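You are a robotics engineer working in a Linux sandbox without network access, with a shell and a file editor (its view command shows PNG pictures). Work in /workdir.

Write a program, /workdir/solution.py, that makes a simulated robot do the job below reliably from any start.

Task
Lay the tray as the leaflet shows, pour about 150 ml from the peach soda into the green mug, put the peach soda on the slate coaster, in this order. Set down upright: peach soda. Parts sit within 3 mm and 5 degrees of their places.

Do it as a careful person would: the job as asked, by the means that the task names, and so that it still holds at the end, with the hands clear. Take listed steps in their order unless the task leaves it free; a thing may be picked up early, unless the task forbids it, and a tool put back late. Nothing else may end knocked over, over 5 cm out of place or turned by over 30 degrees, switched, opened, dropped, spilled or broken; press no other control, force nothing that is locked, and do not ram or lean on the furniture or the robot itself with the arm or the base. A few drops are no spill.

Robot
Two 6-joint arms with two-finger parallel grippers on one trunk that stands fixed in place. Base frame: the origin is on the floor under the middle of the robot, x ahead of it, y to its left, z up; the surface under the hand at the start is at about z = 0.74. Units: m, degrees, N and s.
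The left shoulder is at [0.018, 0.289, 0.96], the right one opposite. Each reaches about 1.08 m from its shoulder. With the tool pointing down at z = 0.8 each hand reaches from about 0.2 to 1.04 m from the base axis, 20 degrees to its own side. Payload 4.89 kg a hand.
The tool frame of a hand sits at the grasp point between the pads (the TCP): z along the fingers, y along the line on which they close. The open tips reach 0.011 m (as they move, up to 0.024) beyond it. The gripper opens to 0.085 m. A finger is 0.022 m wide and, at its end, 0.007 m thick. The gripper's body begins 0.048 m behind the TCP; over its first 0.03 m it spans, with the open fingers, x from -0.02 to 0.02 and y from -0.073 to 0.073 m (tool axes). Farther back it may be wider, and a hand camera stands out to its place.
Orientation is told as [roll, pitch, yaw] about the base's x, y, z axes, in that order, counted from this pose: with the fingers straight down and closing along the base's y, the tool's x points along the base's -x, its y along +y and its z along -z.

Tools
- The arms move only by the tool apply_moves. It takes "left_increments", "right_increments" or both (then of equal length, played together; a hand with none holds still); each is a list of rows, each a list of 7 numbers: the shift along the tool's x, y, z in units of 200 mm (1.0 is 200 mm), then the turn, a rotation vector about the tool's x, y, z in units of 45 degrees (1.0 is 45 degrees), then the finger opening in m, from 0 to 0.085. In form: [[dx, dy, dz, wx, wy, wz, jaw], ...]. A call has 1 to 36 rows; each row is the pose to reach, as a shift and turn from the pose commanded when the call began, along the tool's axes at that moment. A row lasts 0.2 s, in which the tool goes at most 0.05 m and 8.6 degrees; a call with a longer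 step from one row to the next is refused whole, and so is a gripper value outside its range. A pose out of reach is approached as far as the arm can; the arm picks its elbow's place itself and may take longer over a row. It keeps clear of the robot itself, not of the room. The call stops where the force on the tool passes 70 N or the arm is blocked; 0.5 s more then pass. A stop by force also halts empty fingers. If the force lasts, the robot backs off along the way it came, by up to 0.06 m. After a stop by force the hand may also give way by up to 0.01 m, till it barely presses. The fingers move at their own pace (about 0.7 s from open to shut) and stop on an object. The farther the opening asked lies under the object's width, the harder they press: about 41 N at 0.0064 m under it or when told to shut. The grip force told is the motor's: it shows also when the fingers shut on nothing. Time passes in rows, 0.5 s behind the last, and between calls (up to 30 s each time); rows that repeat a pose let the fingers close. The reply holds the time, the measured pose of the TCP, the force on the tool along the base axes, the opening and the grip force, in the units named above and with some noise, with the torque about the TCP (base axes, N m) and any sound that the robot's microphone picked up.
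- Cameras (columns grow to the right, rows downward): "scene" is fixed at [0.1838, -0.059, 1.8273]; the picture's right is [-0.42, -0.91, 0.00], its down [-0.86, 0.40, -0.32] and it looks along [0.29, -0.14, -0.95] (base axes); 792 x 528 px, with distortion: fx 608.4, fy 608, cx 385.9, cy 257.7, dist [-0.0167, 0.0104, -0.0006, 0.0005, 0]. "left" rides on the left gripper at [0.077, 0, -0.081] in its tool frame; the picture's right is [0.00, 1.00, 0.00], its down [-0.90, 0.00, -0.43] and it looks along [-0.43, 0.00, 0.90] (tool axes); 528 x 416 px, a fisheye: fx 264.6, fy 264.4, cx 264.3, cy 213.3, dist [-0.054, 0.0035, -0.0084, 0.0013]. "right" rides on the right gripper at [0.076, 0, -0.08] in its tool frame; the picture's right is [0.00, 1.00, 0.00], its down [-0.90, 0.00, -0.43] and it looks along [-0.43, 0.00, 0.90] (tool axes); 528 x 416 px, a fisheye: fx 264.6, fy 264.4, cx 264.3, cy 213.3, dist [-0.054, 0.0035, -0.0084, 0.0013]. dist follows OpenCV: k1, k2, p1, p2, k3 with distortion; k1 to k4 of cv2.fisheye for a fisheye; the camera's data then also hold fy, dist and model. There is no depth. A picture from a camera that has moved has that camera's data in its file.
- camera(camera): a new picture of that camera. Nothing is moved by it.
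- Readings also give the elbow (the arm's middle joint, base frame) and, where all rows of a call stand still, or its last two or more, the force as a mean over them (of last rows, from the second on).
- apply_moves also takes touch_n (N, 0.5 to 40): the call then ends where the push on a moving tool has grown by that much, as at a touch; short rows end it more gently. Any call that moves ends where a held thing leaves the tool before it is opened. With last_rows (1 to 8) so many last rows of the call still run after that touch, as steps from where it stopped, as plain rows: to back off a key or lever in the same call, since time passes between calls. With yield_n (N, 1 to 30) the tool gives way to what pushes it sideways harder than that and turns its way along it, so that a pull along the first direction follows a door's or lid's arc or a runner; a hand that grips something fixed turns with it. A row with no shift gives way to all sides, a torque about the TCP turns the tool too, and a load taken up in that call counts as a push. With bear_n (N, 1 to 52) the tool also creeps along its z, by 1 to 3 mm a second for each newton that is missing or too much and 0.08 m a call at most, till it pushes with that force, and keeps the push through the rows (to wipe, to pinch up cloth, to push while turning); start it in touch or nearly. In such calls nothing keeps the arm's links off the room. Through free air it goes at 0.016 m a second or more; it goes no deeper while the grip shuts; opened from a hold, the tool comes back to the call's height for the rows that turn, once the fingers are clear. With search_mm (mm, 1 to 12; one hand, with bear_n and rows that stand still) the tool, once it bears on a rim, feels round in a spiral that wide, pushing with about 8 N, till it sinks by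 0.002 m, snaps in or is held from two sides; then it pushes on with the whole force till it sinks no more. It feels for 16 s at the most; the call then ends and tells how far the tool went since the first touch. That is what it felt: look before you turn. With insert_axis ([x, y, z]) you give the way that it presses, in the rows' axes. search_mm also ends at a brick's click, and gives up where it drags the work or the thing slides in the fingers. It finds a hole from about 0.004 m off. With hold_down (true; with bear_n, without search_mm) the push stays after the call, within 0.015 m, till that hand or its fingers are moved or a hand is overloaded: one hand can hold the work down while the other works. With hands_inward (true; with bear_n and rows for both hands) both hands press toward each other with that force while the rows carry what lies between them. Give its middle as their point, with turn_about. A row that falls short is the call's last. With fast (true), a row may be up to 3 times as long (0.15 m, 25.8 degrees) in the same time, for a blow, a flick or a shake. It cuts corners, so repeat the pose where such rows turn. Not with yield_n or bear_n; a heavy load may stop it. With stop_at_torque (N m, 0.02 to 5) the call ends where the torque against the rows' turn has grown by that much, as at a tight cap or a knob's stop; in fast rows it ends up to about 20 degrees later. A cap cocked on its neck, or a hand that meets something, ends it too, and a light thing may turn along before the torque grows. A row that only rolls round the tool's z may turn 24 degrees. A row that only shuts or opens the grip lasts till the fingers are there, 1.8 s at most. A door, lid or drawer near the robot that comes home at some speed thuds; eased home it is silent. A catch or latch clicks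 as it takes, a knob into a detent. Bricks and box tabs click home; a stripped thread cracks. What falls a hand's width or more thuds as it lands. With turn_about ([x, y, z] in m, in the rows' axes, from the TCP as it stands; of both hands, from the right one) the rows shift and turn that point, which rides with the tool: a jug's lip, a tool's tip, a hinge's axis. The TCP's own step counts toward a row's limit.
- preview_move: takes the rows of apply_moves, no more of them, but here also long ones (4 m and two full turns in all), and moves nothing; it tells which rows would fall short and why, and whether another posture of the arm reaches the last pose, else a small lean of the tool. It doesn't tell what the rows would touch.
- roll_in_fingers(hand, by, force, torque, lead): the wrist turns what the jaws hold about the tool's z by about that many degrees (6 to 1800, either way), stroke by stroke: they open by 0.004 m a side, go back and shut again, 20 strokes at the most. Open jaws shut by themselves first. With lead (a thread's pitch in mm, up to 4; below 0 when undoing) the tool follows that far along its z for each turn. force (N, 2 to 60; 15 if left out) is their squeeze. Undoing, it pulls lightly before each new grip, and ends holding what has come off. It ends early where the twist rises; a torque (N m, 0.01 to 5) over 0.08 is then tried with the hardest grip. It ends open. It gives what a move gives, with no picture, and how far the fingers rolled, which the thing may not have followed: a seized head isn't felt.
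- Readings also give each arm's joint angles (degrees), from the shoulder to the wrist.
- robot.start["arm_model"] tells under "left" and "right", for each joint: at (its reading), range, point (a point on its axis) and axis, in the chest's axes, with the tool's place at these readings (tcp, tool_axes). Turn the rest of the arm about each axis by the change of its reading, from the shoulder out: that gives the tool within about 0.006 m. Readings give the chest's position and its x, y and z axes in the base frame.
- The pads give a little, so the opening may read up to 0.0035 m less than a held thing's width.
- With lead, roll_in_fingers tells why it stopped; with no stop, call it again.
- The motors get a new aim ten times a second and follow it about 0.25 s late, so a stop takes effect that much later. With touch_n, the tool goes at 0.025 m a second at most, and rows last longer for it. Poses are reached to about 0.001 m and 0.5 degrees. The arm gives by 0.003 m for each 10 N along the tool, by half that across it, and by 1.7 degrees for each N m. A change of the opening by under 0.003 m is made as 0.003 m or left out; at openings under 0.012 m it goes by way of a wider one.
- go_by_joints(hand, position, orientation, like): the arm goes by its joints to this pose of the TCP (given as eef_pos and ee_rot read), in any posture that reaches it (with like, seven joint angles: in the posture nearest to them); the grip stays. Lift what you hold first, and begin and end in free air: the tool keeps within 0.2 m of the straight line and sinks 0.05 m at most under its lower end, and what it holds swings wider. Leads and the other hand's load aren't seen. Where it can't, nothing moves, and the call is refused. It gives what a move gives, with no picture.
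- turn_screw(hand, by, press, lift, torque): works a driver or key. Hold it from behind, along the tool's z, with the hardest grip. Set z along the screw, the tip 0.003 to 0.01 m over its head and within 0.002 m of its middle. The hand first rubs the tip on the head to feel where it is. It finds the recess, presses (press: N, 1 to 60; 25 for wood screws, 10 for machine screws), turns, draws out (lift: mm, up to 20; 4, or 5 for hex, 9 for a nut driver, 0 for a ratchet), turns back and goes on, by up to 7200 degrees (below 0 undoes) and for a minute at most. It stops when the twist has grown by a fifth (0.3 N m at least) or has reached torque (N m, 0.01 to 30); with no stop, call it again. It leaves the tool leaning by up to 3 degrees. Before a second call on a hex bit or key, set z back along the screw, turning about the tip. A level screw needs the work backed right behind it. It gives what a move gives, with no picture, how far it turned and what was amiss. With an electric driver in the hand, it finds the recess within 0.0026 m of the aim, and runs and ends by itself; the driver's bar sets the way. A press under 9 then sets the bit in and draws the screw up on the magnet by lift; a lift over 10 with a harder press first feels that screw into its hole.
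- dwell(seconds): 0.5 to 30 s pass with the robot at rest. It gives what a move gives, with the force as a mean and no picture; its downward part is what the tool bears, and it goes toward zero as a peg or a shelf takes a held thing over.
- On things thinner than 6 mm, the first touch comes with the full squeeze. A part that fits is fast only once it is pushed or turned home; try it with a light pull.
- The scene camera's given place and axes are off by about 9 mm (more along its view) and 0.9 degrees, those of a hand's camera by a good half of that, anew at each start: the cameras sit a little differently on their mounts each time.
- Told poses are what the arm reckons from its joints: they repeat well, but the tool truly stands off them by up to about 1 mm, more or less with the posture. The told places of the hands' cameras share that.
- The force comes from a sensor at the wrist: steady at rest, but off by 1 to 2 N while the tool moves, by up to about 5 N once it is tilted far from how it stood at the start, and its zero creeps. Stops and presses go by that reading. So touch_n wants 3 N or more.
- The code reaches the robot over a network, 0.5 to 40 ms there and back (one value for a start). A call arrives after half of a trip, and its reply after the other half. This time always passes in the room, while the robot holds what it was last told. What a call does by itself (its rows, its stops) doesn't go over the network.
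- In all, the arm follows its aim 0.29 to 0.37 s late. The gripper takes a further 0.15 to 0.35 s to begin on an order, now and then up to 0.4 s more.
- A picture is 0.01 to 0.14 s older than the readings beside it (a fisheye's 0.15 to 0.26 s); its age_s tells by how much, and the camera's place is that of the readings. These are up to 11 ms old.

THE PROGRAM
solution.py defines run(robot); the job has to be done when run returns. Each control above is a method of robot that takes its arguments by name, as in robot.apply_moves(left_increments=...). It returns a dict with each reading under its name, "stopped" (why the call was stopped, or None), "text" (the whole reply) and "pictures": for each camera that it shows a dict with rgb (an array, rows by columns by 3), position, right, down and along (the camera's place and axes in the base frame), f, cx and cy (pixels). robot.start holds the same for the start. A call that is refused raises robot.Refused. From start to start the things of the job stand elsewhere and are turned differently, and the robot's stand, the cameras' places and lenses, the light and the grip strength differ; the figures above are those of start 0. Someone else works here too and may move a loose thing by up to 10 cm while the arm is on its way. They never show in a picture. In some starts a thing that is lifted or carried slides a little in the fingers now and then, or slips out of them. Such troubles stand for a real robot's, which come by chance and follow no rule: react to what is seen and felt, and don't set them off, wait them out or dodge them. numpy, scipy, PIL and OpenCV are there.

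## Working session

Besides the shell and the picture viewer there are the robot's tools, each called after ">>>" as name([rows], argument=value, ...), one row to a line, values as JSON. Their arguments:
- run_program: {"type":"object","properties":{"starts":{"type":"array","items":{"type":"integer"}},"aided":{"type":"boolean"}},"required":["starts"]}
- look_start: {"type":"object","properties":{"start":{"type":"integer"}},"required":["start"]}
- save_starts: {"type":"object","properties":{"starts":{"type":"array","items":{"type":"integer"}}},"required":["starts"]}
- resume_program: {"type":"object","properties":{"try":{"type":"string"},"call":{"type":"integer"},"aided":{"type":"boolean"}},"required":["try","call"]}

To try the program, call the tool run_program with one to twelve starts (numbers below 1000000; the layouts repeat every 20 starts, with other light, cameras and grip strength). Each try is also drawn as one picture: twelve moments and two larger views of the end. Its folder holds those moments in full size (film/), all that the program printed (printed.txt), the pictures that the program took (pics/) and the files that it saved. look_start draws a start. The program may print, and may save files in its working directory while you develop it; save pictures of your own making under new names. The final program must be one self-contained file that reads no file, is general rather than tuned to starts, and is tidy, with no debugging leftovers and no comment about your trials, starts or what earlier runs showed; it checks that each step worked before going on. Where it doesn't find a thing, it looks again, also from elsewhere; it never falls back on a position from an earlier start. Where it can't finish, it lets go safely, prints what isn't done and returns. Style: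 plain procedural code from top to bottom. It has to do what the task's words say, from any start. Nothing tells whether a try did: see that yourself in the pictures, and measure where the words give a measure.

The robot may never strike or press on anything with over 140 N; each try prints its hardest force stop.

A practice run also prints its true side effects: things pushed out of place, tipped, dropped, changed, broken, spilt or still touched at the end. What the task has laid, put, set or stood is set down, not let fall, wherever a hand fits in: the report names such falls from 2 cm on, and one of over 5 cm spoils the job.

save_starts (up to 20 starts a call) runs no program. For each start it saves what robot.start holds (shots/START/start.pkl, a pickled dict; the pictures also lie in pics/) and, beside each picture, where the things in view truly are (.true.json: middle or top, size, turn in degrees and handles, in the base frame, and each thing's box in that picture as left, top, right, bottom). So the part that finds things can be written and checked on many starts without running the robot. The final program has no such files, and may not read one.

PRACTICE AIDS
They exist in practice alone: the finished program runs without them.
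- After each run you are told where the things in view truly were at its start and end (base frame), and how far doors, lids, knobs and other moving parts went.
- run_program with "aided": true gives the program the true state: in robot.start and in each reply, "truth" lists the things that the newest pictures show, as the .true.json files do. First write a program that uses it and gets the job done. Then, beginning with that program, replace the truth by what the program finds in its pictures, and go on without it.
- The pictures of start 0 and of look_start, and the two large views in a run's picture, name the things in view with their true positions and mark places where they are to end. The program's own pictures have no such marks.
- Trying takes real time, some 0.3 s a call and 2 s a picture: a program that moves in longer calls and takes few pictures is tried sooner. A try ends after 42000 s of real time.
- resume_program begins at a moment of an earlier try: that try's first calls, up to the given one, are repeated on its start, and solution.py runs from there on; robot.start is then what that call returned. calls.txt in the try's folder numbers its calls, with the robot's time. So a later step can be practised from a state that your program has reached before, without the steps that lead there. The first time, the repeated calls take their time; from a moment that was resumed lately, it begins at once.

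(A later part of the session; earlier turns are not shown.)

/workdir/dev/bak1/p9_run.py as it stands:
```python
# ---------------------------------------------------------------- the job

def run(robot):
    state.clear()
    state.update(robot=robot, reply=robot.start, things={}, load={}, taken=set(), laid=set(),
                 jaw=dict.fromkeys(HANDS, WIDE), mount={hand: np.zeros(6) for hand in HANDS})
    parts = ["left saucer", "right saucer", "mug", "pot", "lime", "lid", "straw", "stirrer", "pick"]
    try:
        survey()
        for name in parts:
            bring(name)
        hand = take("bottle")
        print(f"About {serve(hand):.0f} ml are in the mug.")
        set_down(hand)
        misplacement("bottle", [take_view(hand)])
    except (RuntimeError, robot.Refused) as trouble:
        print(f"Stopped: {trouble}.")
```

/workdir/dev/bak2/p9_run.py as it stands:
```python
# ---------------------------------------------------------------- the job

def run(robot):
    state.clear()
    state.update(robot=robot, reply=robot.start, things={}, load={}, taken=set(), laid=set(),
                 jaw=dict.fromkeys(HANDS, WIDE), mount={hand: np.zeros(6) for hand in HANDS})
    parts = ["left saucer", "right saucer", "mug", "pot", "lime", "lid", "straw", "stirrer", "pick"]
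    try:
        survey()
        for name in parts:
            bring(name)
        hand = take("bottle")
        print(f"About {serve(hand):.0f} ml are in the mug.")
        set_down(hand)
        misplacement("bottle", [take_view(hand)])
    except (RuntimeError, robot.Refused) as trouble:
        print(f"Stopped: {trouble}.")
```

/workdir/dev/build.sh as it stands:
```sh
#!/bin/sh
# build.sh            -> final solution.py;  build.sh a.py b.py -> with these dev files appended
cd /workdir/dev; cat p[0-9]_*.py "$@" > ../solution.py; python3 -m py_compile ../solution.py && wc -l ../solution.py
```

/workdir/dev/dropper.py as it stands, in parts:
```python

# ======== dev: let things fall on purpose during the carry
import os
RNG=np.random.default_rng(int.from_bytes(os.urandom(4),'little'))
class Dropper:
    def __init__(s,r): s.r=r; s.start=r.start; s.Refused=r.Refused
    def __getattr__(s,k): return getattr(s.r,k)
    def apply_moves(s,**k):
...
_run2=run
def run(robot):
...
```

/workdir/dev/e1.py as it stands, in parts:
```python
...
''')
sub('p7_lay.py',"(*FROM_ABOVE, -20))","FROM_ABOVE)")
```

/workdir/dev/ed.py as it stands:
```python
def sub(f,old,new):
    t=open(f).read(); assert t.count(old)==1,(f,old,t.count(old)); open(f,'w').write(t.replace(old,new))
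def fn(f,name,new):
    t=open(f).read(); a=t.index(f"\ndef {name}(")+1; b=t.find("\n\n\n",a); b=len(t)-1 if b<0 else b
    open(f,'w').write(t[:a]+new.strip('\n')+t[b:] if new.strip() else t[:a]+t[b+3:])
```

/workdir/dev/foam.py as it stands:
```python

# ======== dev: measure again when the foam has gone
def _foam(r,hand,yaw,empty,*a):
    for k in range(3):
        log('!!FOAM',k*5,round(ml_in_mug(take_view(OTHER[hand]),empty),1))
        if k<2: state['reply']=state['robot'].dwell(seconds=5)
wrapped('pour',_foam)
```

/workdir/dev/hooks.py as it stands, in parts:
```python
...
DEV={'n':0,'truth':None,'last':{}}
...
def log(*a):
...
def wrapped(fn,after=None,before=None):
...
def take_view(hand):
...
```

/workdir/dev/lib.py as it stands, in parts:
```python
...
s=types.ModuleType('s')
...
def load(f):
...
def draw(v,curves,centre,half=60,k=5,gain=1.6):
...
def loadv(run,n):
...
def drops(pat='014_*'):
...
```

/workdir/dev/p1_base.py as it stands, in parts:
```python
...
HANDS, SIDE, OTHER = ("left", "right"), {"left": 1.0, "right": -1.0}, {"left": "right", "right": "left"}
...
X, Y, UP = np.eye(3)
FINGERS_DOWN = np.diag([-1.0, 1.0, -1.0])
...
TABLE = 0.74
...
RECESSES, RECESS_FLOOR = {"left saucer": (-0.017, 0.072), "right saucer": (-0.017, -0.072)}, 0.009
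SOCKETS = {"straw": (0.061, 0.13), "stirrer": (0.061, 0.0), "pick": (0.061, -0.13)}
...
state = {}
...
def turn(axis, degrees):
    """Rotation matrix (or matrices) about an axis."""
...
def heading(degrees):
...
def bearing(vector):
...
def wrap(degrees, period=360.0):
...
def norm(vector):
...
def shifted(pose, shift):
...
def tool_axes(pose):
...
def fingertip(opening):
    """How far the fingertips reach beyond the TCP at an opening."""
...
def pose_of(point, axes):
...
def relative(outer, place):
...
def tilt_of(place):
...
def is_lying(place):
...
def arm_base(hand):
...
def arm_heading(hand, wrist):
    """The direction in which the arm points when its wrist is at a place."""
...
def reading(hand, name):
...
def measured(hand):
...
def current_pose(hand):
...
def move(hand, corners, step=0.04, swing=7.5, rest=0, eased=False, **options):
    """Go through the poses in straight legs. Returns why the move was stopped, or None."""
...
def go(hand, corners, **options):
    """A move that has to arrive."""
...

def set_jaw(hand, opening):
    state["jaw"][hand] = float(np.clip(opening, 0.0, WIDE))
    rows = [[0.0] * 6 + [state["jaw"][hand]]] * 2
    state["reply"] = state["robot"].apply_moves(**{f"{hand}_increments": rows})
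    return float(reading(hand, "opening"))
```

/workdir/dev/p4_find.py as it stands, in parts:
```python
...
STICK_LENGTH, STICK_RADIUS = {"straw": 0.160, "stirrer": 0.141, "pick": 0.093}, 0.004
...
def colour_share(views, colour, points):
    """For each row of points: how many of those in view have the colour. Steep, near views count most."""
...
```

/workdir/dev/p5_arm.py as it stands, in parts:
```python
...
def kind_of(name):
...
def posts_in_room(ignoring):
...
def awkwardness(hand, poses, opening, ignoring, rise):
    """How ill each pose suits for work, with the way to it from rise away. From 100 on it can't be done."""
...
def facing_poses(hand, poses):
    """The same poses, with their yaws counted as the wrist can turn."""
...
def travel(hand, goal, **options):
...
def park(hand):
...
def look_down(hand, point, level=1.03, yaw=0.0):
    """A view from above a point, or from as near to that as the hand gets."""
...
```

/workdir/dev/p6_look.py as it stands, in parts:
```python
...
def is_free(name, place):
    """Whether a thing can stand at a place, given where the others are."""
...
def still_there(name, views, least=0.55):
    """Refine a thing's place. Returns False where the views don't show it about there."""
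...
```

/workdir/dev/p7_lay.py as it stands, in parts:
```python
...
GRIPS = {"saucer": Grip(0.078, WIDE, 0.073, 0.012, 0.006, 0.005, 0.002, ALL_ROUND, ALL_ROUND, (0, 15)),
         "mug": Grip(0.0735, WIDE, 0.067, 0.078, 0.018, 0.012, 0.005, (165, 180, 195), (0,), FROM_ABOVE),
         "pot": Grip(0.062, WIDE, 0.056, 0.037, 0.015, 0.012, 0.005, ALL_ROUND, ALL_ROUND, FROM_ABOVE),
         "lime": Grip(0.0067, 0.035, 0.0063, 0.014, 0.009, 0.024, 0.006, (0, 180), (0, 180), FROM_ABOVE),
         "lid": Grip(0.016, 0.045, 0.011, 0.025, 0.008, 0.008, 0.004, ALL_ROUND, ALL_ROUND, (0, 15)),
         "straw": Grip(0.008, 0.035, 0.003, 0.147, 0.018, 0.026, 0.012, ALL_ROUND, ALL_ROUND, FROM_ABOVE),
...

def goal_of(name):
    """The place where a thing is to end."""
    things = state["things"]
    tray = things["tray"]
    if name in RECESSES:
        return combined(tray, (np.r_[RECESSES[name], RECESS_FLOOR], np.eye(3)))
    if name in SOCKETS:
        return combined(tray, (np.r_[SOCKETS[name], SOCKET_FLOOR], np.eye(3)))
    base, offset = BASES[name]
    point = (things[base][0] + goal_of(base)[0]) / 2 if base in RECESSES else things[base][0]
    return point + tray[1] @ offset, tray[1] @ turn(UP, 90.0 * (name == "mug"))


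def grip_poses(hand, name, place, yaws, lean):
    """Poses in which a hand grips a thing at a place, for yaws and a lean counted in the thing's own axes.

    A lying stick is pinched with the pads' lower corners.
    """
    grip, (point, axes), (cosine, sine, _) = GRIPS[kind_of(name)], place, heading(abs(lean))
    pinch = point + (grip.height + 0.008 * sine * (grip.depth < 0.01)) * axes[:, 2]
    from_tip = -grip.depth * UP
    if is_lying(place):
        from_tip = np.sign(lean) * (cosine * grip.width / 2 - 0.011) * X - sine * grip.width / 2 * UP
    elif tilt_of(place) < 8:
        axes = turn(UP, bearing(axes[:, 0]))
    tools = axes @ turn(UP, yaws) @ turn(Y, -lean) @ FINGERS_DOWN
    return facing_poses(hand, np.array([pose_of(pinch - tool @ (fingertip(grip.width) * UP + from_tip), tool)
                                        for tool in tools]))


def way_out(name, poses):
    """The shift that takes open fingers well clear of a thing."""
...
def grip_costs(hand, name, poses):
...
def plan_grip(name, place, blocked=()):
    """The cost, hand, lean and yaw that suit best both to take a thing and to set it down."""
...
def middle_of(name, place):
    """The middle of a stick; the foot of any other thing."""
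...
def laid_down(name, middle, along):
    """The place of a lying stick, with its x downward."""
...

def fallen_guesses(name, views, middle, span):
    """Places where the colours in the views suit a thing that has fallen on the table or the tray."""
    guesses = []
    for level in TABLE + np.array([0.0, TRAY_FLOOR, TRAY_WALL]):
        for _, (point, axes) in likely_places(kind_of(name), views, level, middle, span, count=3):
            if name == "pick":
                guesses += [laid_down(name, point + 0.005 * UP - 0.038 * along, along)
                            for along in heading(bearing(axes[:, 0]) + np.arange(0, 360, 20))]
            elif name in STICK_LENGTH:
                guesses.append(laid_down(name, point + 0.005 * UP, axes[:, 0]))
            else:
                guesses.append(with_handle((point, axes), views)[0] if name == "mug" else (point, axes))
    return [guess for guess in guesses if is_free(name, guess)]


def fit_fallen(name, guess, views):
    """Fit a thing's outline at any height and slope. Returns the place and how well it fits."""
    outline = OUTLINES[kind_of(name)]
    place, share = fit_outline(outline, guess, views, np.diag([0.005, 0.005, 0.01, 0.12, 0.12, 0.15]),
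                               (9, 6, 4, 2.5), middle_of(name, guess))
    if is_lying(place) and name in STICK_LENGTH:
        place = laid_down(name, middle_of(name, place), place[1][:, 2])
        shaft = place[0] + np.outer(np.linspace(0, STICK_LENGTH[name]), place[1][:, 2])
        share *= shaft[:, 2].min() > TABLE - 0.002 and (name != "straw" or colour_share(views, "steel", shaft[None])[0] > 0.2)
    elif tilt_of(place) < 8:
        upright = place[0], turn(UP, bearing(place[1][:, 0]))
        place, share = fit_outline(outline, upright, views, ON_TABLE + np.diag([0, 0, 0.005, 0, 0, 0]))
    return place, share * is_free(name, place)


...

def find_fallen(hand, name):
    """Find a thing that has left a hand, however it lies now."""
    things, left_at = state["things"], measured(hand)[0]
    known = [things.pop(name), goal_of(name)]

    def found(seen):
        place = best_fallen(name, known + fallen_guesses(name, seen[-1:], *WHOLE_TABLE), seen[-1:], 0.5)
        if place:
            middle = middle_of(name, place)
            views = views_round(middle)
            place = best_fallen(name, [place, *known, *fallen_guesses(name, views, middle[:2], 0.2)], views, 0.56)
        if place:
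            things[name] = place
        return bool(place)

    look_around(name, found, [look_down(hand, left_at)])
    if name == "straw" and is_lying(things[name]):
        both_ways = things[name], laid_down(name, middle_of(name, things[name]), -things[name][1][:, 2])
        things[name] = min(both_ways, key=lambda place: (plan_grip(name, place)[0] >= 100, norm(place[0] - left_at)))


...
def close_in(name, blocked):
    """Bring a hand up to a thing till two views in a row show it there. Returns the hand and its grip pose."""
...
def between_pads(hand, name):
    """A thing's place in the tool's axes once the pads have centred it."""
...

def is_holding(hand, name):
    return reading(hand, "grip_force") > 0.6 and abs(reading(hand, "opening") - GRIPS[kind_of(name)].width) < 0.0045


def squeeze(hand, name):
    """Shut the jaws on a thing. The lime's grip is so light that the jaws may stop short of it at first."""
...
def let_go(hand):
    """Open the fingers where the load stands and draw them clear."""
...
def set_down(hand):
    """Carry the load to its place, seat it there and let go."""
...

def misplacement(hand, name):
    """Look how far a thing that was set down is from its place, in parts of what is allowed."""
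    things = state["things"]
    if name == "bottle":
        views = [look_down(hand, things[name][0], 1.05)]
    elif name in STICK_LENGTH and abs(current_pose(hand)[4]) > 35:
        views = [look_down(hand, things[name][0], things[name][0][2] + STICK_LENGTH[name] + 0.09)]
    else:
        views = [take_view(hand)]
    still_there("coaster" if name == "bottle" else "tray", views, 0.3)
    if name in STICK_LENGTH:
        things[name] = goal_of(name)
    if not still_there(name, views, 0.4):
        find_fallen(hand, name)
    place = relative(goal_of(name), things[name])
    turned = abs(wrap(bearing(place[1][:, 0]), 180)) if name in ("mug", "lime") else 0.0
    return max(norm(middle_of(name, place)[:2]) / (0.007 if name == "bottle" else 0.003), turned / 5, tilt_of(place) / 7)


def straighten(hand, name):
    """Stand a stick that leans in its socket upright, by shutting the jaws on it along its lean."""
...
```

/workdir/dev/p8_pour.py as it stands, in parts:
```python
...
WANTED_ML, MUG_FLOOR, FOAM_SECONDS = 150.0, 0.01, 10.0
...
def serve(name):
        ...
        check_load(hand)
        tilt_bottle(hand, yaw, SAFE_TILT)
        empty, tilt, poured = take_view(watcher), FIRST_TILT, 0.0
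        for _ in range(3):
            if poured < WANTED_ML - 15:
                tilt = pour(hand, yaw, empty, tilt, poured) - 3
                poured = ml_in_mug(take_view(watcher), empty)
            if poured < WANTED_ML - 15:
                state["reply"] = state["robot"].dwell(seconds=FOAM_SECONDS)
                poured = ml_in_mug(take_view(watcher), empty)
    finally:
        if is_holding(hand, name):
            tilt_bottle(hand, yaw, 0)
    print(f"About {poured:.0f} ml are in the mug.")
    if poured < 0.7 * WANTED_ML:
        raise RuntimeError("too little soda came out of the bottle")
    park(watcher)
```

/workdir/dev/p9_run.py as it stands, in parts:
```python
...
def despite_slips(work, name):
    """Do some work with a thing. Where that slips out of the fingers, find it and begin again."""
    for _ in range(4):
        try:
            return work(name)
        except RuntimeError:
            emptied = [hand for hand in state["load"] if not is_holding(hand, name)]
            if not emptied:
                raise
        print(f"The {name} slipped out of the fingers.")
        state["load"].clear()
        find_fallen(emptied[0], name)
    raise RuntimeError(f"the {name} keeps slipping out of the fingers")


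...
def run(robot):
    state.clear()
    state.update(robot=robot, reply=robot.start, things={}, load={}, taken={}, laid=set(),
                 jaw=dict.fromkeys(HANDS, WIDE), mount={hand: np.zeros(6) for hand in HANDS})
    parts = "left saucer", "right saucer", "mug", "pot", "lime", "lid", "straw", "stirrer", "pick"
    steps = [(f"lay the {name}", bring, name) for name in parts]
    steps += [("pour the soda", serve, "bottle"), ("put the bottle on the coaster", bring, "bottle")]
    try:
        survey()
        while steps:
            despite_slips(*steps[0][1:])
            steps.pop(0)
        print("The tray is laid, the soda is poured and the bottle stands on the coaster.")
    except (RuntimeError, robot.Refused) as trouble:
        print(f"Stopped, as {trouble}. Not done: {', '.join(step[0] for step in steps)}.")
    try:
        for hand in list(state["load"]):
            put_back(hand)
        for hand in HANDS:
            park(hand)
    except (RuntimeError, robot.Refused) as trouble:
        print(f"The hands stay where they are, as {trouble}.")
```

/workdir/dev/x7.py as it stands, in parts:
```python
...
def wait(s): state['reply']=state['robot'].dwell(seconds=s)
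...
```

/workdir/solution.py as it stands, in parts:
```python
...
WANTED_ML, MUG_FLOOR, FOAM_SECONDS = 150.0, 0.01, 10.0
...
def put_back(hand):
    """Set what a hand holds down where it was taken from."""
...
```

```bash
cd /workdir/dev; ls /tmp/f_*.pkl | wc -l; time OMP_NUM_THREADS=1 python3 t5.py; cat > t12.py <<'E'
from lib import *
ims=[]
for run,n,name,t in drops():
    if name not in ('lime','straw','stirrer','pick'): continue
    v=loadv(run,n); im=cv2.resize(draw(v,[(np.array([t['centre']]),(255,0,255))],np.array(t['centre']),half=110,k=2,gain=1.3),(260,260),interpolation=cv2.INTER_AREA)
    cv2.putText(im,f"{run[-2:]} {name} z{t['centre'][2]-.74:.3f} t{t['tilt']}",(3,14),0,.5,(255,255,0),1); ims.append(im)
ims+= [np.zeros_like(ims[0])]*(-len(ims)%7)
cv2.imwrite('a.png',np.vstack([np.hstack(ims[k:k+7]) for k in range(0,len(ims),7)]))
E
OMP_NUM_THREADS=1 python3 t12.py
```

```text
30
60 pot [ -0.53   0.31 -25.4 ] 1 ('left', 0, 315) 
60 straw [ -2.92 -33.2   -3.95] 17 ('right', 45, 0) (19, ('right', 45, 0))
60 stirrer [0.04 0.55 0.57] 19 ('right', -65, 180) 
60 pick none 0
61 right saucer [-0.61  0.36 -5.49] 5 ('left', 0, 255) 
61 straw [-0.49  0.58  0.62] 101 ('right', 45, 0) (101, ('right', 45, 0))
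61 stirrer [0.96 1.41 0.12] 22 ('left', 65, 0) 
61 pick [-0.7   0.91  3.62] 101 ('right', 45, 0) 
62 right saucer [ 0.39 -1.75 -6.26] 2 ('left', 0, 270) 
62 straw none 0
62 stirrer [ 0.   -0.73  0.55] 103 ('left', -65, 180) 
62 pick [-1.96 -0.6   6.39] 101 ('right', 45, 0) 
63 right saucer [ 1.68 -0.57 -5.65] 2 ('right', 0, 15) 
63 mug [-12.22 -12.82 -43.51] 2 ('left', 0, 195) 
63 straw [-0.44 -0.26  0.13] 2 ('left', 45, 0) (10, ('left', 45, 0))
63 stirrer [-0.76 -0.15  2.21] 4 ('left', 45, 0) 
63 pick [-0.44  0.23  0.41] 101 ('left', 45, 0) 
64 lid [  0.94  -1.15 -16.52] 2 ('left', 0, 285) 
64 straw [ 0.66 -0.7  -0.58] 105 ('left', 65, 0) (101, ('left', 45, 0))
64 stirrer [-0.79 -0.57  1.56] 101 ('right', 45, 0) 
64 pick [ 0.26 -1.33  2.96] 101 ('left', 45, 0) 
65 lid [  0.57  -0.42 -17.7 ] 1 ('left', 0, 300) 
65 straw none 0
65 stirrer [-0.26 -0.09  2.48] 101 ('left', 45, 0) 
65 pick [-0.56  0.73 -0.07] 201 ('left', 45, 0) 
66 pot [  0.15   0.46 -24.79] 1 ('left', 0, 0) 
66 straw [ 0.84  0.35 -1.7 ] 101 ('left', 45, 0) (100, ('left', 45, 0))
66 stirrer [-0.64 -0.34  0.02] 11 ('left', 55, 0) 
66 pick [-0.4  -0.18  4.55] 21 ('right', 45, 0) 
67 lid [  1.21  -0.68 -15.99] 0 ('right', 0, 345) 
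67 straw [ -2.36 -13.77  -3.32] 101 ('left', 45, 0) (11, ('left', 55, 0))
67 stirrer [26.62  0.86  1.73] 102 ('left', 45, 0) 
67 pick [-0.98  0.18  1.13] 101 ('right', 45, 0) 
real	1m1.200s
user	1m0.930s
sys	0m0.336s
```

View /workdir/dev/a.png

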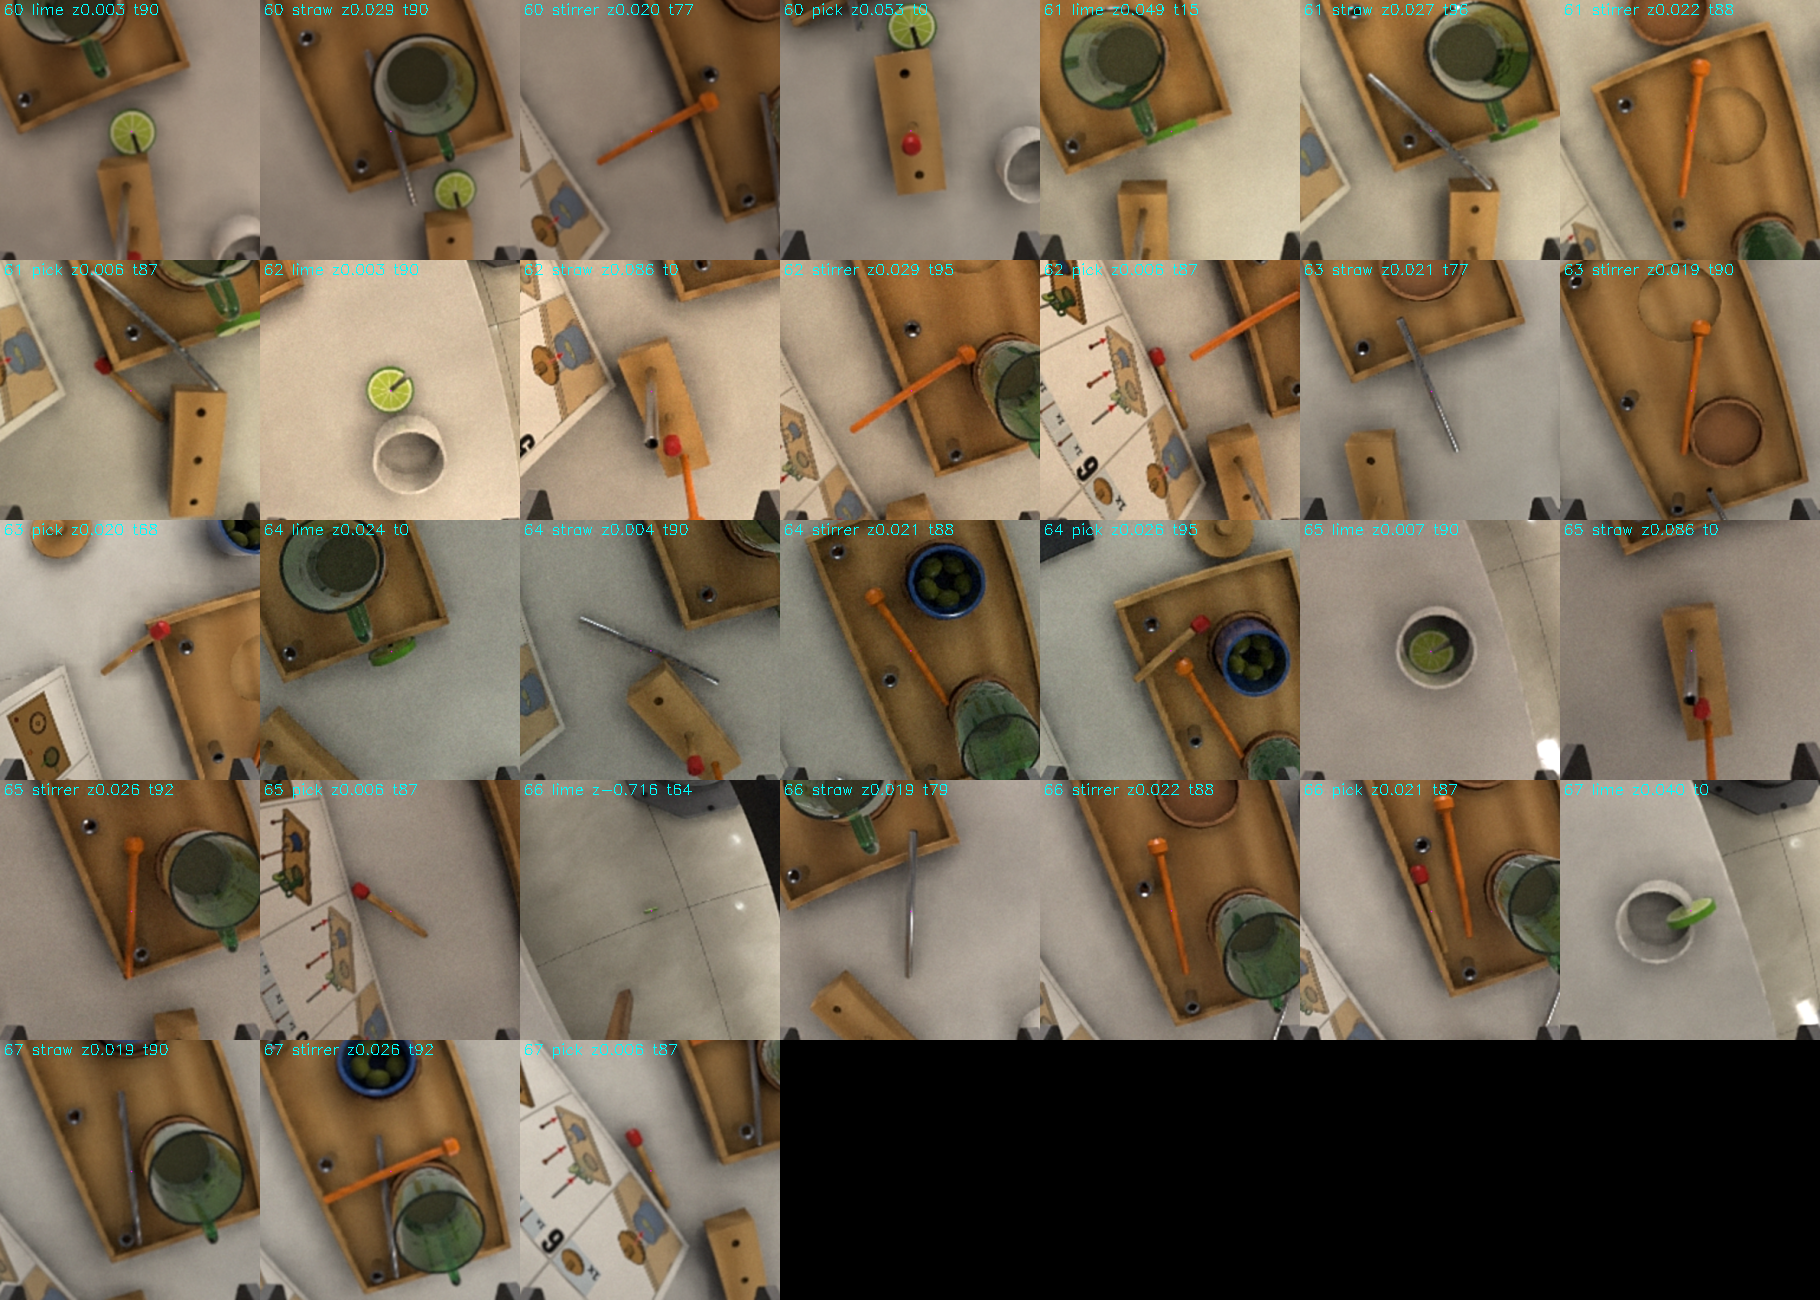

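```bash
cd /workdir/dev; mkdir -p fallen; cp /tmp/f_*.pkl fallen/; cat > t13.py <<'E'
from lib import *
def poses_for(hand,name,place,height,lean,yaw,width=.008):
    point,axes=place; c,sn,_=s.heading(abs(lean))
    from_tip=np.sign(lean)*np.sign(round(c,3))*(abs(c)*width/2-.011)*s.X-sn*width/2*s.UP
    tool=axes@s.turn(s.UP,yaw)@s.turn(s.Y,-lean)@s.FINGERS_DOWN
    return s.pose_of(point+height*axes[:,2]-tool@(s.fingertip(width)*s.UP+from_tip),tool)
for f in sorted(glob.glob('fallen/f_*.pkl')):
    name,p,st=pickle.load(open(f,'rb')); s.state.update(st)
    if name not in s.STICK_LENGTH: continue
    o=[]
    for hand in s.HANDS:
        G=[(h,l*sg,y) for h in np.arange(.008,s.STICK_LENGTH[name]-.005,.005) for l in (45,60,75,90,105,120,135) for sg,y in((1,0),(-1,180))]
        P=s.facing_poses(hand,np.array([poses_for(hand,name,p,*g) for g in G]))
        for op in (.035,.025):
            c=s.awkwardness(hand,P,op,[name],-.085*s.tool_axes(P)[:,:,2]); k=np.argmin(c); o.append((op,round(c[k]),hand,np.round(G[k],3).tolist()))
    print(f[9:-4],round(s.plan_grip(name,p)[0]),min(x for x in o if x[0]==.035),min(x for x in o if x[0]==.025))
E
OMP_NUM_THREADS=1 python3 t13.py
```

```text
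60_rrer 19 (0.035, 0, 'left', [0.033, -90.0, 180.0]) (0.025, 0, 'left', [0.033, -90.0, 180.0])
60_traw 17 (0.035, 15, 'left', [0.148, 90.0, 0.0]) (0.025, 9, 'right', [0.153, 45.0, 0.0])
61_pick 101 (0.035, 8, 'left', [0.038, 90.0, 0.0]) (0.025, 5, 'left', [0.048, 75.0, 0.0])
61_rrer 22 (0.035, 1, 'right', [0.058, -105.0, 180.0]) (0.025, 1, 'left', [0.058, -105.0, 180.0])
61_traw 101 (0.035, 11, 'left', [0.033, 120.0, 0.0]) (0.025, 10, 'left', [0.033, 120.0, 0.0])
62_pick 101 (0.035, 101, 'left', [0.053, 75.0, 0.0]) (0.025, 101, 'left', [0.053, 75.0, 0.0])
62_rrer 103 (0.035, 1, 'left', [0.008, -105.0, 180.0]) (0.025, 1, 'left', [0.008, -105.0, 180.0])
63_pick 101 (0.035, 2, 'left', [0.023, -60.0, 180.0]) (0.025, 1, 'right', [0.023, -60.0, 180.0])
63_rrer 4 (0.035, 1, 'left', [0.108, -105.0, 180.0]) (0.025, 1, 'left', [0.108, -105.0, 180.0])
63_traw 2 (0.035, 2, 'left', [0.083, -120.0, 180.0]) (0.025, 1, 'left', [0.088, -120.0, 180.0])
64_pick 101 (0.035, 13, 'left', [0.008, -60.0, 180.0]) (0.025, 14, 'left', [0.038, -75.0, 180.0])
64_rrer 101 (0.035, 13, 'left', [0.043, 75.0, 0.0]) (0.025, 9, 'left', [0.043, 75.0, 0.0])
64_traw 105 (0.035, 0, 'left', [0.138, 90.0, 0.0]) (0.025, 0, 'left', [0.143, 90.0, 0.0])
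65_pick 201 (0.035, 2, 'left', [0.008, 105.0, 0.0]) (0.025, 1, 'left', [0.008, 105.0, 0.0])
65_rrer 101 (0.035, 12, 'left', [0.078, -135.0, 180.0]) (0.025, 6, 'left', [0.078, -135.0, 180.0])
66_pick 21 (0.035, 13, 'left', [0.008, -120.0, 180.0]) (0.025, 18, 'left', [0.008, -135.0, 180.0])
66_rrer 11 (0.035, 6, 'left', [0.133, 45.0, 0.0]) (0.025, 6, 'left', [0.133, 45.0, 0.0])
66_traw 101 (0.035, 1, 'left', [0.058, -105.0, 180.0]) (0.025, 1, 'left', [0.063, -105.0, 180.0])
67_pick 101 (0.035, 100, 'left', [0.083, 60.0, 0.0]) (0.025, 100, 'left', [0.083, 60.0, 0.0])
67_rrer 102 (0.035, 14, 'left', [0.063, -105.0, 180.0]) (0.025, 10, 'left', [0.063, -105.0, 180.0])
67_traw 101 (0.035, 8, 'left', [0.008, 90.0, 0.0]) (0.025, 4, 'left', [0.008, -105.0, 180.0])
```

```bash
cd /workdir/dev; python3 - <<'E'
from ed import *
import re
f='p7_lay.py'
fn(f,'grip_poses','''
def grip_poses(hand, grip, place, yaws, lean):
    """Poses in which a hand grips a thing at a place, for yaws and a lean counted in the thing's own axes.

    A lying stick is pinched with the pads' lower corners.
    """
    point, axes = place
    pinch = point + (grip.height + 0.008 * abs(np.sin(np.radians(lean))) * (grip.depth < 0.01)) * axes[:, 2]
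    if tilt_of(place) < 8:
        axes = turn(UP, bearing(axes[:, 0]))
    tools = axes @ turn(UP, yaws) @ turn(Y, -lean) @ FINGERS_DOWN
    down = axes[:, 0] @ tools[0]
    from_tip = 0.011 * np.sign(down[0].round(3)) * X - grip.width / 2 * down if is_lying(place) else -grip.depth * UP
    return facing_poses(hand, np.array([pose_of(pinch - tool @ (fingertip(grip.width) * UP + from_tip), tool)
                                        for tool in tools]))
''')
sub(f,'def goal_of(name):','''def grip_of(name):
    return GRIPS_OF_KIND


def goal_of(name):''')
for g in (f,'p9_run.py'):
    t=open(g).read().replace('GRIPS[kind_of(name)]','grip_of(name)').replace('GRIPS_OF_KIND','GRIPS[kind_of(name)]').replace('grip_poses(hand, name,','grip_poses(hand, grip,'); open(g,'w').write(t)
sub(f,'def fallen_guesses(','''def shaft_of(name, place):
    return place[0] + np.outer(np.linspace(0, STICK_LENGTH[name]), place[1][:, 2])


def fallen_guesses(''')
sub(f,'''        shaft = place[0] + np.outer(np.linspace(0, STICK_LENGTH[name]), place[1][:, 2])
        share *= shaft[:, 2].min() > TABLE - 0.002 and (name != "straw" or colour_share(views, "steel", shaft[None])[0] > 0.2)
''','''        shaft = shaft_of(name, place)
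        share *= shaft[:, 2].min() > TABLE - 0.002
        share *= name != "straw" or colour_share(views, "steel", shaft[None])[0] > 0.2
''')
sub(f,'''def find_fallen(hand, name):
    """Find a thing that has left a hand, however it lies now."""
    things, left_at = state["things"], measured(hand)[0]
''','''def find_fallen(hand, name, left_at):
    """Find a thing that has left a hand at a point, however it lies now."""
    things = state["things"]
''')
sub(f,'key=lambda place: (plan_grip(name, place)[0] >= 100, norm(place[0] - left_at)))','key=lambda place: norm(place[0] - left_at))')
sub(f,'''    things = state["things"]
    for _ in range(5):
        cost, hand, lean, yaw = plan_grip(name, things[name], blocked)
''','''    things, grip = state["things"], grip_of(name)
    for attempt in range(6):
        cost, hand, lean, yaw = plan_grip(name, things[name], blocked)
        if name in STICK_LENGTH and is_lying(things[name]) and cost > (99 if attempt else 15):
            lay_in_the_open(name)
            continue
''')
sub(f,'state["jaw"][hand], planned = grip_of(name).wide,','state["jaw"][hand], planned = grip.wide,')
sub(f,'''                    find_fallen(hand, name)
                else:''','''                    find_fallen(hand, name, planned)
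                else:''')
fn(f,'is_holding','''
def is_holding(hand, name):
    widths = np.array([grip_of(name).width, *[2 * STICK_RADIUS] * (name in STICK_LENGTH)])
    return reading(hand, "grip_force") > 0.6 and np.abs(reading(hand, "opening") - widths).min() < 0.0045
''')
fn(f,'take','''
def grasp(hand, name, pose):
    """Feel down to a grip pose, shut the jaws and lift. Returns whether the hand has got the thing."""
    for _ in range(2):
        touched = move(hand, [shifted(pose, way_out(name, pose) / 2), pose], step=0.005, touch_n=6)
        short = measured(hand)[0][2] - pose[2]
        if not touched or short < 0.003:
            go(hand, [shifted(pose, (short + 0.001) * UP) if touched else pose], rest=1)
            squeeze(hand, name)
            break
    if is_holding(hand, name):
        state["load"][hand] = name, between_pads(hand, name)
        state["taken"][name] = pose
        go(hand, [shifted(pose, (0.02 + grip_of(name).seat) * UP)], step=0.012)
        return True
    set_jaw(hand, grip_of(name).wide)
    go(hand, [shifted(pose, way_out(name, pose))], step=0.02)
    return False


def take(name):
    """Grip a thing and lift it clear. Returns the hand that holds it."""
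    blocked = []
    for _ in range(4):
        hand, pose = close_in(name, blocked)
        if grasp(hand, name, pose):
            return hand
        blocked.append(pose)
    raise RuntimeError(f"the {name} could not be gripped")


def shaft_pinches(hand, name, place):
    """Poses in which a hand pinches a lying stick somewhere along its shaft, and their costs."""
    poses = np.concatenate([grip_poses(hand, GRIPS["straw"]._replace(height=height), place, [yaw], sign * lean)
                            for height in np.arange(0.008, GRIPS[name].height - 0.025, 0.005)
                            for lean in range(45, 136, 15) for sign, yaw in ((1, 0), (-1, 180))])
    return poses, grip_costs(hand, name, poses) + 60 * norm(poses[:, :2] - middle_of(name, place)[:2])


def open_places(name):
    """Places for a lying stick on the spots from which other things were taken, the handiest first."""
    posts = posts_in_room([name])
    places = [laid_down(name, np.r_[pose[:2], TABLE + STICK_RADIUS], along)
              for pose in state["taken"].values() for along in heading(np.arange(120, 241, 30))]
    return sorted((place for place in places if is_free(name, place)
                   and (cdist(shaft_of(name, place)[:, :2], posts[:, :2]) - posts[:, 3]).min() > 0.025),
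                  key=lambda place: plan_grip(name, place)[0])


def lay_in_the_open(name):
    """Move a fallen stick to where a hand has room to take it by its top."""
    here, options = {hand: shaft_pinches(hand, name, state["things"][name]) for hand in HANDS}, []
    for place in open_places(name)[:6]:
        for hand, (poses, costs) in here.items():
            ends, end_costs = shaft_pinches(hand, name, place)
            options += [(cost, hand, pose, end) for cost, pose, end in zip(costs + end_costs, poses, ends) if cost < 100]
    if not options:
        raise RuntimeError(f"the {name} lies where no hand can take it")
    _, hand, pose, end = min(options, key=lambda option: option[0])
    park(OTHER[hand])
    state["jaw"][hand] = GRIPS[name].wide
    travel(hand, shifted(pose, way_out(name, pose)))
    if grasp(hand, name, pose):
        travel(hand, shifted(end, 0.03 * UP))
        move(hand, [end], step=0.003, touch_n=3)
        let_go(hand)
    find_fallen(hand, name, state["things"][name][0])
''')
fn(f,'misplacement','''
def misplacement(hand, name):
    """Look how far a thing that was set down is from its place, in parts of what is allowed."""
    things, pose, goal = state["things"], current_pose(hand), goal_of(name)[0]
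    if name == "bottle":
        views = [look_down(hand, goal, 1.05)]
    elif name in STICK_LENGTH and (abs(pose[4]) > 35 or norm(pose[:2] - goal[:2]) > 0.03):
        views = [look_down(hand, goal, goal[2] + STICK_LENGTH[name] + 0.08, arm_heading(hand, goal))]
    else:
        views = [take_view(hand)]
    still_there("coaster" if name == "bottle" else "tray", views, 0.3)
    if name in STICK_LENGTH:
        things[name] = goal_of(name)
    if not still_there(name, views, 0.55 if name in STICK_LENGTH else 0.4):
        find_fallen(hand, name, goal)
    place = relative(goal_of(name), things[name])
    turned = abs(wrap(bearing(place[1][:, 0]), 180)) if name in ("mug", "lime") else 0.0
    off = norm(middle_of(name, place)[:2]) / (0.007 if name == "bottle" else 0.003)
    return max(off, turned / 5, tilt_of(place) / 7)
''')
fn(f,'bring','''
def settle(hand, name):
    """The misplacement of a thing that was set down; of a leaning stick, after it has been straightened."""
    error = misplacement(hand, name)
    for _ in range(8):
        if name in STICK_LENGTH and 0.65 < error < 2:
            straighten(hand, name)
            error = misplacement(hand, name)
    return error


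def bring(name):
    """Take a thing to its place, and again where it does not sit well."""
    for allowed in (0.42 if name in RECESSES else 0.6, 0.7, 0.85, 1.0):
        hand = next(iter(state["load"]), None) or take(name)
        set_down(hand)
        if settle(hand, name) < (1.0 if name in STICK_LENGTH else allowed):
            state["laid"].add(name)
            return
    raise RuntimeError(f"the {name} does not stay at its place")


def review_sticks(allowed):
    """Look over the sticks again, as one may rock over in its socket well after it was let go."""
    for _ in range(8):
        upright = True
        for name in SOCKETS:
            hand = min(HANDS, key=lambda side: norm(goal_of(name)[0] - arm_base(side)))
            error = misplacement(hand, name)
            if error >= 2:
                state["laid"].discard(name)
                despite_slips(bring, name)
            elif error > allowed:
                straighten(hand, name)
                settle(hand, name)
            upright &= error <= allowed
        if upright:
            return
        wait(20)
    raise RuntimeError("a stick does not stay upright in its socket")
''')
sub('p1_base.py','def set_jaw(','''def wait(seconds):
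    state["reply"] = state["robot"].dwell(seconds=seconds)


def set_jaw(''')
sub('p8_pour.py','state["reply"] = state["robot"].dwell(seconds=FOAM_SECONDS)','wait(FOAM_SECONDS)')
g='p9_run.py'
sub(g,'find_fallen(emptied[0], name)','find_fallen(emptied[0], name, measured(emptied[0])[0])')
sub(g,'''    steps = [(f"lay the {name}", bring, name) for name in parts]
    steps += [("pour the soda", serve, "bottle"), ("put the bottle on the coaster", bring, "bottle")]
''','''    steps = [(f"lay the {name}", despite_slips, bring, name) for name in parts]
    steps += [("check the tray", review_sticks, 0.75), ("pour the soda", despite_slips, serve, "bottle"),
              ("put the bottle on the coaster", despite_slips, bring, "bottle"), ("the last check", review_sticks, 1.0)]
''')
sub(g,'''            despite_slips(*steps[0][1:])
''','''            _, work, *arguments = steps[0]
            work(*arguments)
''')
E
cat > t14.py <<'E'
from lib import *
import time
for f in sorted(glob.glob('fallen/f_*.pkl')):
    name,p,st=pickle.load(open(f,'rb')); s.state.update(st)
    if name not in s.STICK_LENGTH: continue
    t0=time.time(); O=s.open_places(name); t1=time.time(); o=[]
    for k,pl in enumerate(O[:6]):
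        for h in s.HANDS:
            a,c=s.shaft_pinches(h,name,p); b,d=s.shaft_pinches(h,name,pl); i=np.argmin(c+d); o.append((round((c+d)[i]),h,k,np.round(a[i][3:]).tolist(),np.round(b[i][3:]).tolist()))
    print(f[9:-4],len(O),f'{t1-t0:.1f} {time.time()-t1:.1f}',[round(s.plan_grip(name,pl)[0]) for pl in O[:6]],O and s.plan_grip(name,O[0])[1:],o and min(o))
E
OMP_NUM_THREADS=1 python3 t14.py; grep -h "SITS" ../runs/01[36]*/log.txt | grep -E "straw|stirrer|pick" | awk '{n=($3=="NOT")?$4:$3; e=($3=="NOT")?$5:$4; a[n]=a[n]" "e} END{for(k in a) print k,a[k]}' | while read n r; do echo $n $(echo $r | tr ' ' '\n' | sort -n | tr '\n' ' '); done
```

```text
straw inf inf inf 0.04 0.05 0.07 0.07 0.1 0.1 0.13 0.18 0.19 0.19 0.19 0.21 0.25 0.25 0.27 0.33 0.33 0.48 0.58 0.85 0.87 0.87 1.19
stirrer 0.1 0.11 0.12 0.12 0.17 0.18 0.18 0.2 0.22 0.25 0.28 0.28 0.28 0.31 0.33 0.41 0.42 0.42 0.46 0.48 0.48 0.75 0.88 0.89 1.01 1.12 1.16 1.31
pick 0.05 0.06 0.08 0.1 0.11 0.12 0.14 0.15 0.16 0.17 0.17 0.17 0.17 0.18 0.2 0.21 0.38 0.53 0.59 0.63 0.64 0.66 0.68 0.76Traceback (most recent call last):
  File "/workdir/dev/t14.py", line 6, in <module>
    t0=time.time(); O=s.open_places(name); t1=time.time(); o=[]
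                      ~~~~~~~~~~~~~^^^^^^
  File "sol", line 1309, in open_places
AttributeError: 'set' object has no attribute 'values'
```

```bash
cd /workdir/dev; python3 - <<'E'
from ed import *
sub('p9_run.py','review_sticks, 0.75)','review_sticks, 0.68)')
sub('p9_run.py','review_sticks, 1.0)','review_sticks, 0.8)')
sub('t14.py',"    t0=time.time(); O","""    th=pickle.load(open(f'../runs/014_start{f[9:11]}/v9.pkl','rb'))['state']['things']; s.state['taken']={k:th[k][0] for k in st['taken']}
    t0=time.time(); O""")
E
OMP_NUM_THREADS=1 python3 t14.py
```

```text
60_rrer 14 1.9 2.7 [1, 2, 3, 3, 3, 3] ('left', 45, 0) (2, 'left', 0, [12.0, 1.0, 0.0], [0.0, 15.0, 0.0])
60_traw 11 1.2 3.0 [1, 1, 2, 3, 3, 4] ('left', 45, 0) (26, 'left', 5, [86.0, -40.0, -0.0], [30.0, -45.0, -0.0])
61_pick 15 1.6 1.3 [1, 1, 1, 1, 1, 3] ('left', 45, 0) (10, 'left', 0, [-65.0, -1.0, -0.0], [-120.0, -0.0, 0.0])
61_rrer 12 1.3 2.7 [1, 1, 1, 1, 1, 4] ('right', 45, 0) (2, 'left', 1, [62.0, -31.0, -0.0], [-30.0, -30.0, 0.0])
61_traw 9 1.0 3.1 [1, 1, 1, 4, 5, 5] ('right', 45, 0) (17, 'right', 1, [116.0, -24.0, 0.0], [60.0, -30.0, -0.0])
62_pick 15 1.6 1.3 [1, 1, 1, 2, 3, 3] ('right', 45, 0) (101, 'left', 0, [94.0, -24.0, 0.0], [-60.0, -30.0, 0.0])
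62_rrer 13 1.4 2.5 [1, 1, 1, 2, 3, 3] ('right', 45, 0) (6, 'left', 0, [13.0, -41.0, -0.0], [-60.0, -45.0, 0.0])
63_pick 15 1.5 1.2 [1, 1, 1, 1, 1, 1] ('left', 45, 0) (4, 'left', 4, [22.0, 24.0, 0.0], [-30.0, 45.0, -0.0])
63_rrer 13 1.3 2.4 [1, 1, 1, 1, 1, 3] ('left', 45, 0) (5, 'left', 2, [62.0, -14.0, -0.0], [-60.0, -15.0, 0.0])
63_traw 9 1.0 3.0 [1, 1, 1, 3, 4, 4] ('left', 45, 0) (2, 'left', 4, [-89.0, -16.0, 0.0], [60.0, -30.0, -0.0])
64_pick 22 2.2 1.3 [1, 1, 1, 1, 1, 1] ('right', 45, 0) (16, 'left', 2, [21.0, 35.0, 0.0], [-60.0, 30.0, -0.0])
64_rrer 16 1.6 2.4 [1, 1, 1, 1, 1, 2] ('right', 45, 0) (18, 'right', 4, [103.0, 11.0, -0.0], [-0.0, 15.0, 0.0])
64_traw 15 1.5 2.8 [1, 1, 1, 1, 1, 2] ('left', 45, 0) (8, 'left', 0, [-44.0, -1.0, -0.0], [120.0, -0.0, 0.0])
65_pick 23 2.5 1.4 [1, 1, 2, 2, 3, 3] ('left', 45, 0) (6, 'left', 0, [-57.0, 19.0, -0.0], [-120.0, 15.0, 0.0])
65_rrer 16 1.7 2.6 [1, 1, 1, 2, 2, 3] ('right', 45, 0) (15, 'left', 0, [67.0, -29.0, -0.0], [-60.0, -30.0, 0.0])Traceback (most recent call last):
  File "/workdir/dev/t14.py", line 6, in <module>
    th=pickle.load(open(f'../runs/014_start{f[9:11]}/v9.pkl','rb'))['state']['things']; s.state['taken']={k:th[k][0] for k in st['taken']}
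                                                                                                            ~~^^^
KeyError: 'pick'
```

```bash
cd /workdir/dev; cat > x10.py <<'E'

def DROPS(): return ['straw','stirrer','pick']
_ds=despite_slips
def despite_slips(work,name):
    try: _ds(work,name)
    except RuntimeError as e:
        if name not in SOCKETS: raise
        log('!!FAILED',name,e); print('FAILED',name,e); DEV['failed']=1
        for hand in list(state['load']): put_back(hand)
_rv=review_sticks
def review_sticks(a):
    if not DEV.get('failed'): _rv(a)
_pour=pour
def pour(*a):
    global WANTED_ML
    if not DEV.get('poured'): WANTED_ML=float(RNG.uniform(90,130)); log('!!first stop',WANTED_ML)
    DEV['poured']=1; r=_pour(*a); WANTED_ML=150.0; return r
wrapped('lay_in_the_open',before=lambda n:log('!!lay in the open',n))
E
./build.sh hooks.py dropper.py x10.py foam.py; python3 -m pyflakes ../solution.py 2>&1 | head; python3 -c "import ast;ast.parse(open('../solution.py').read())"
```

```text
1816 ../solution.py
python3.13: No module named pyflakes
```

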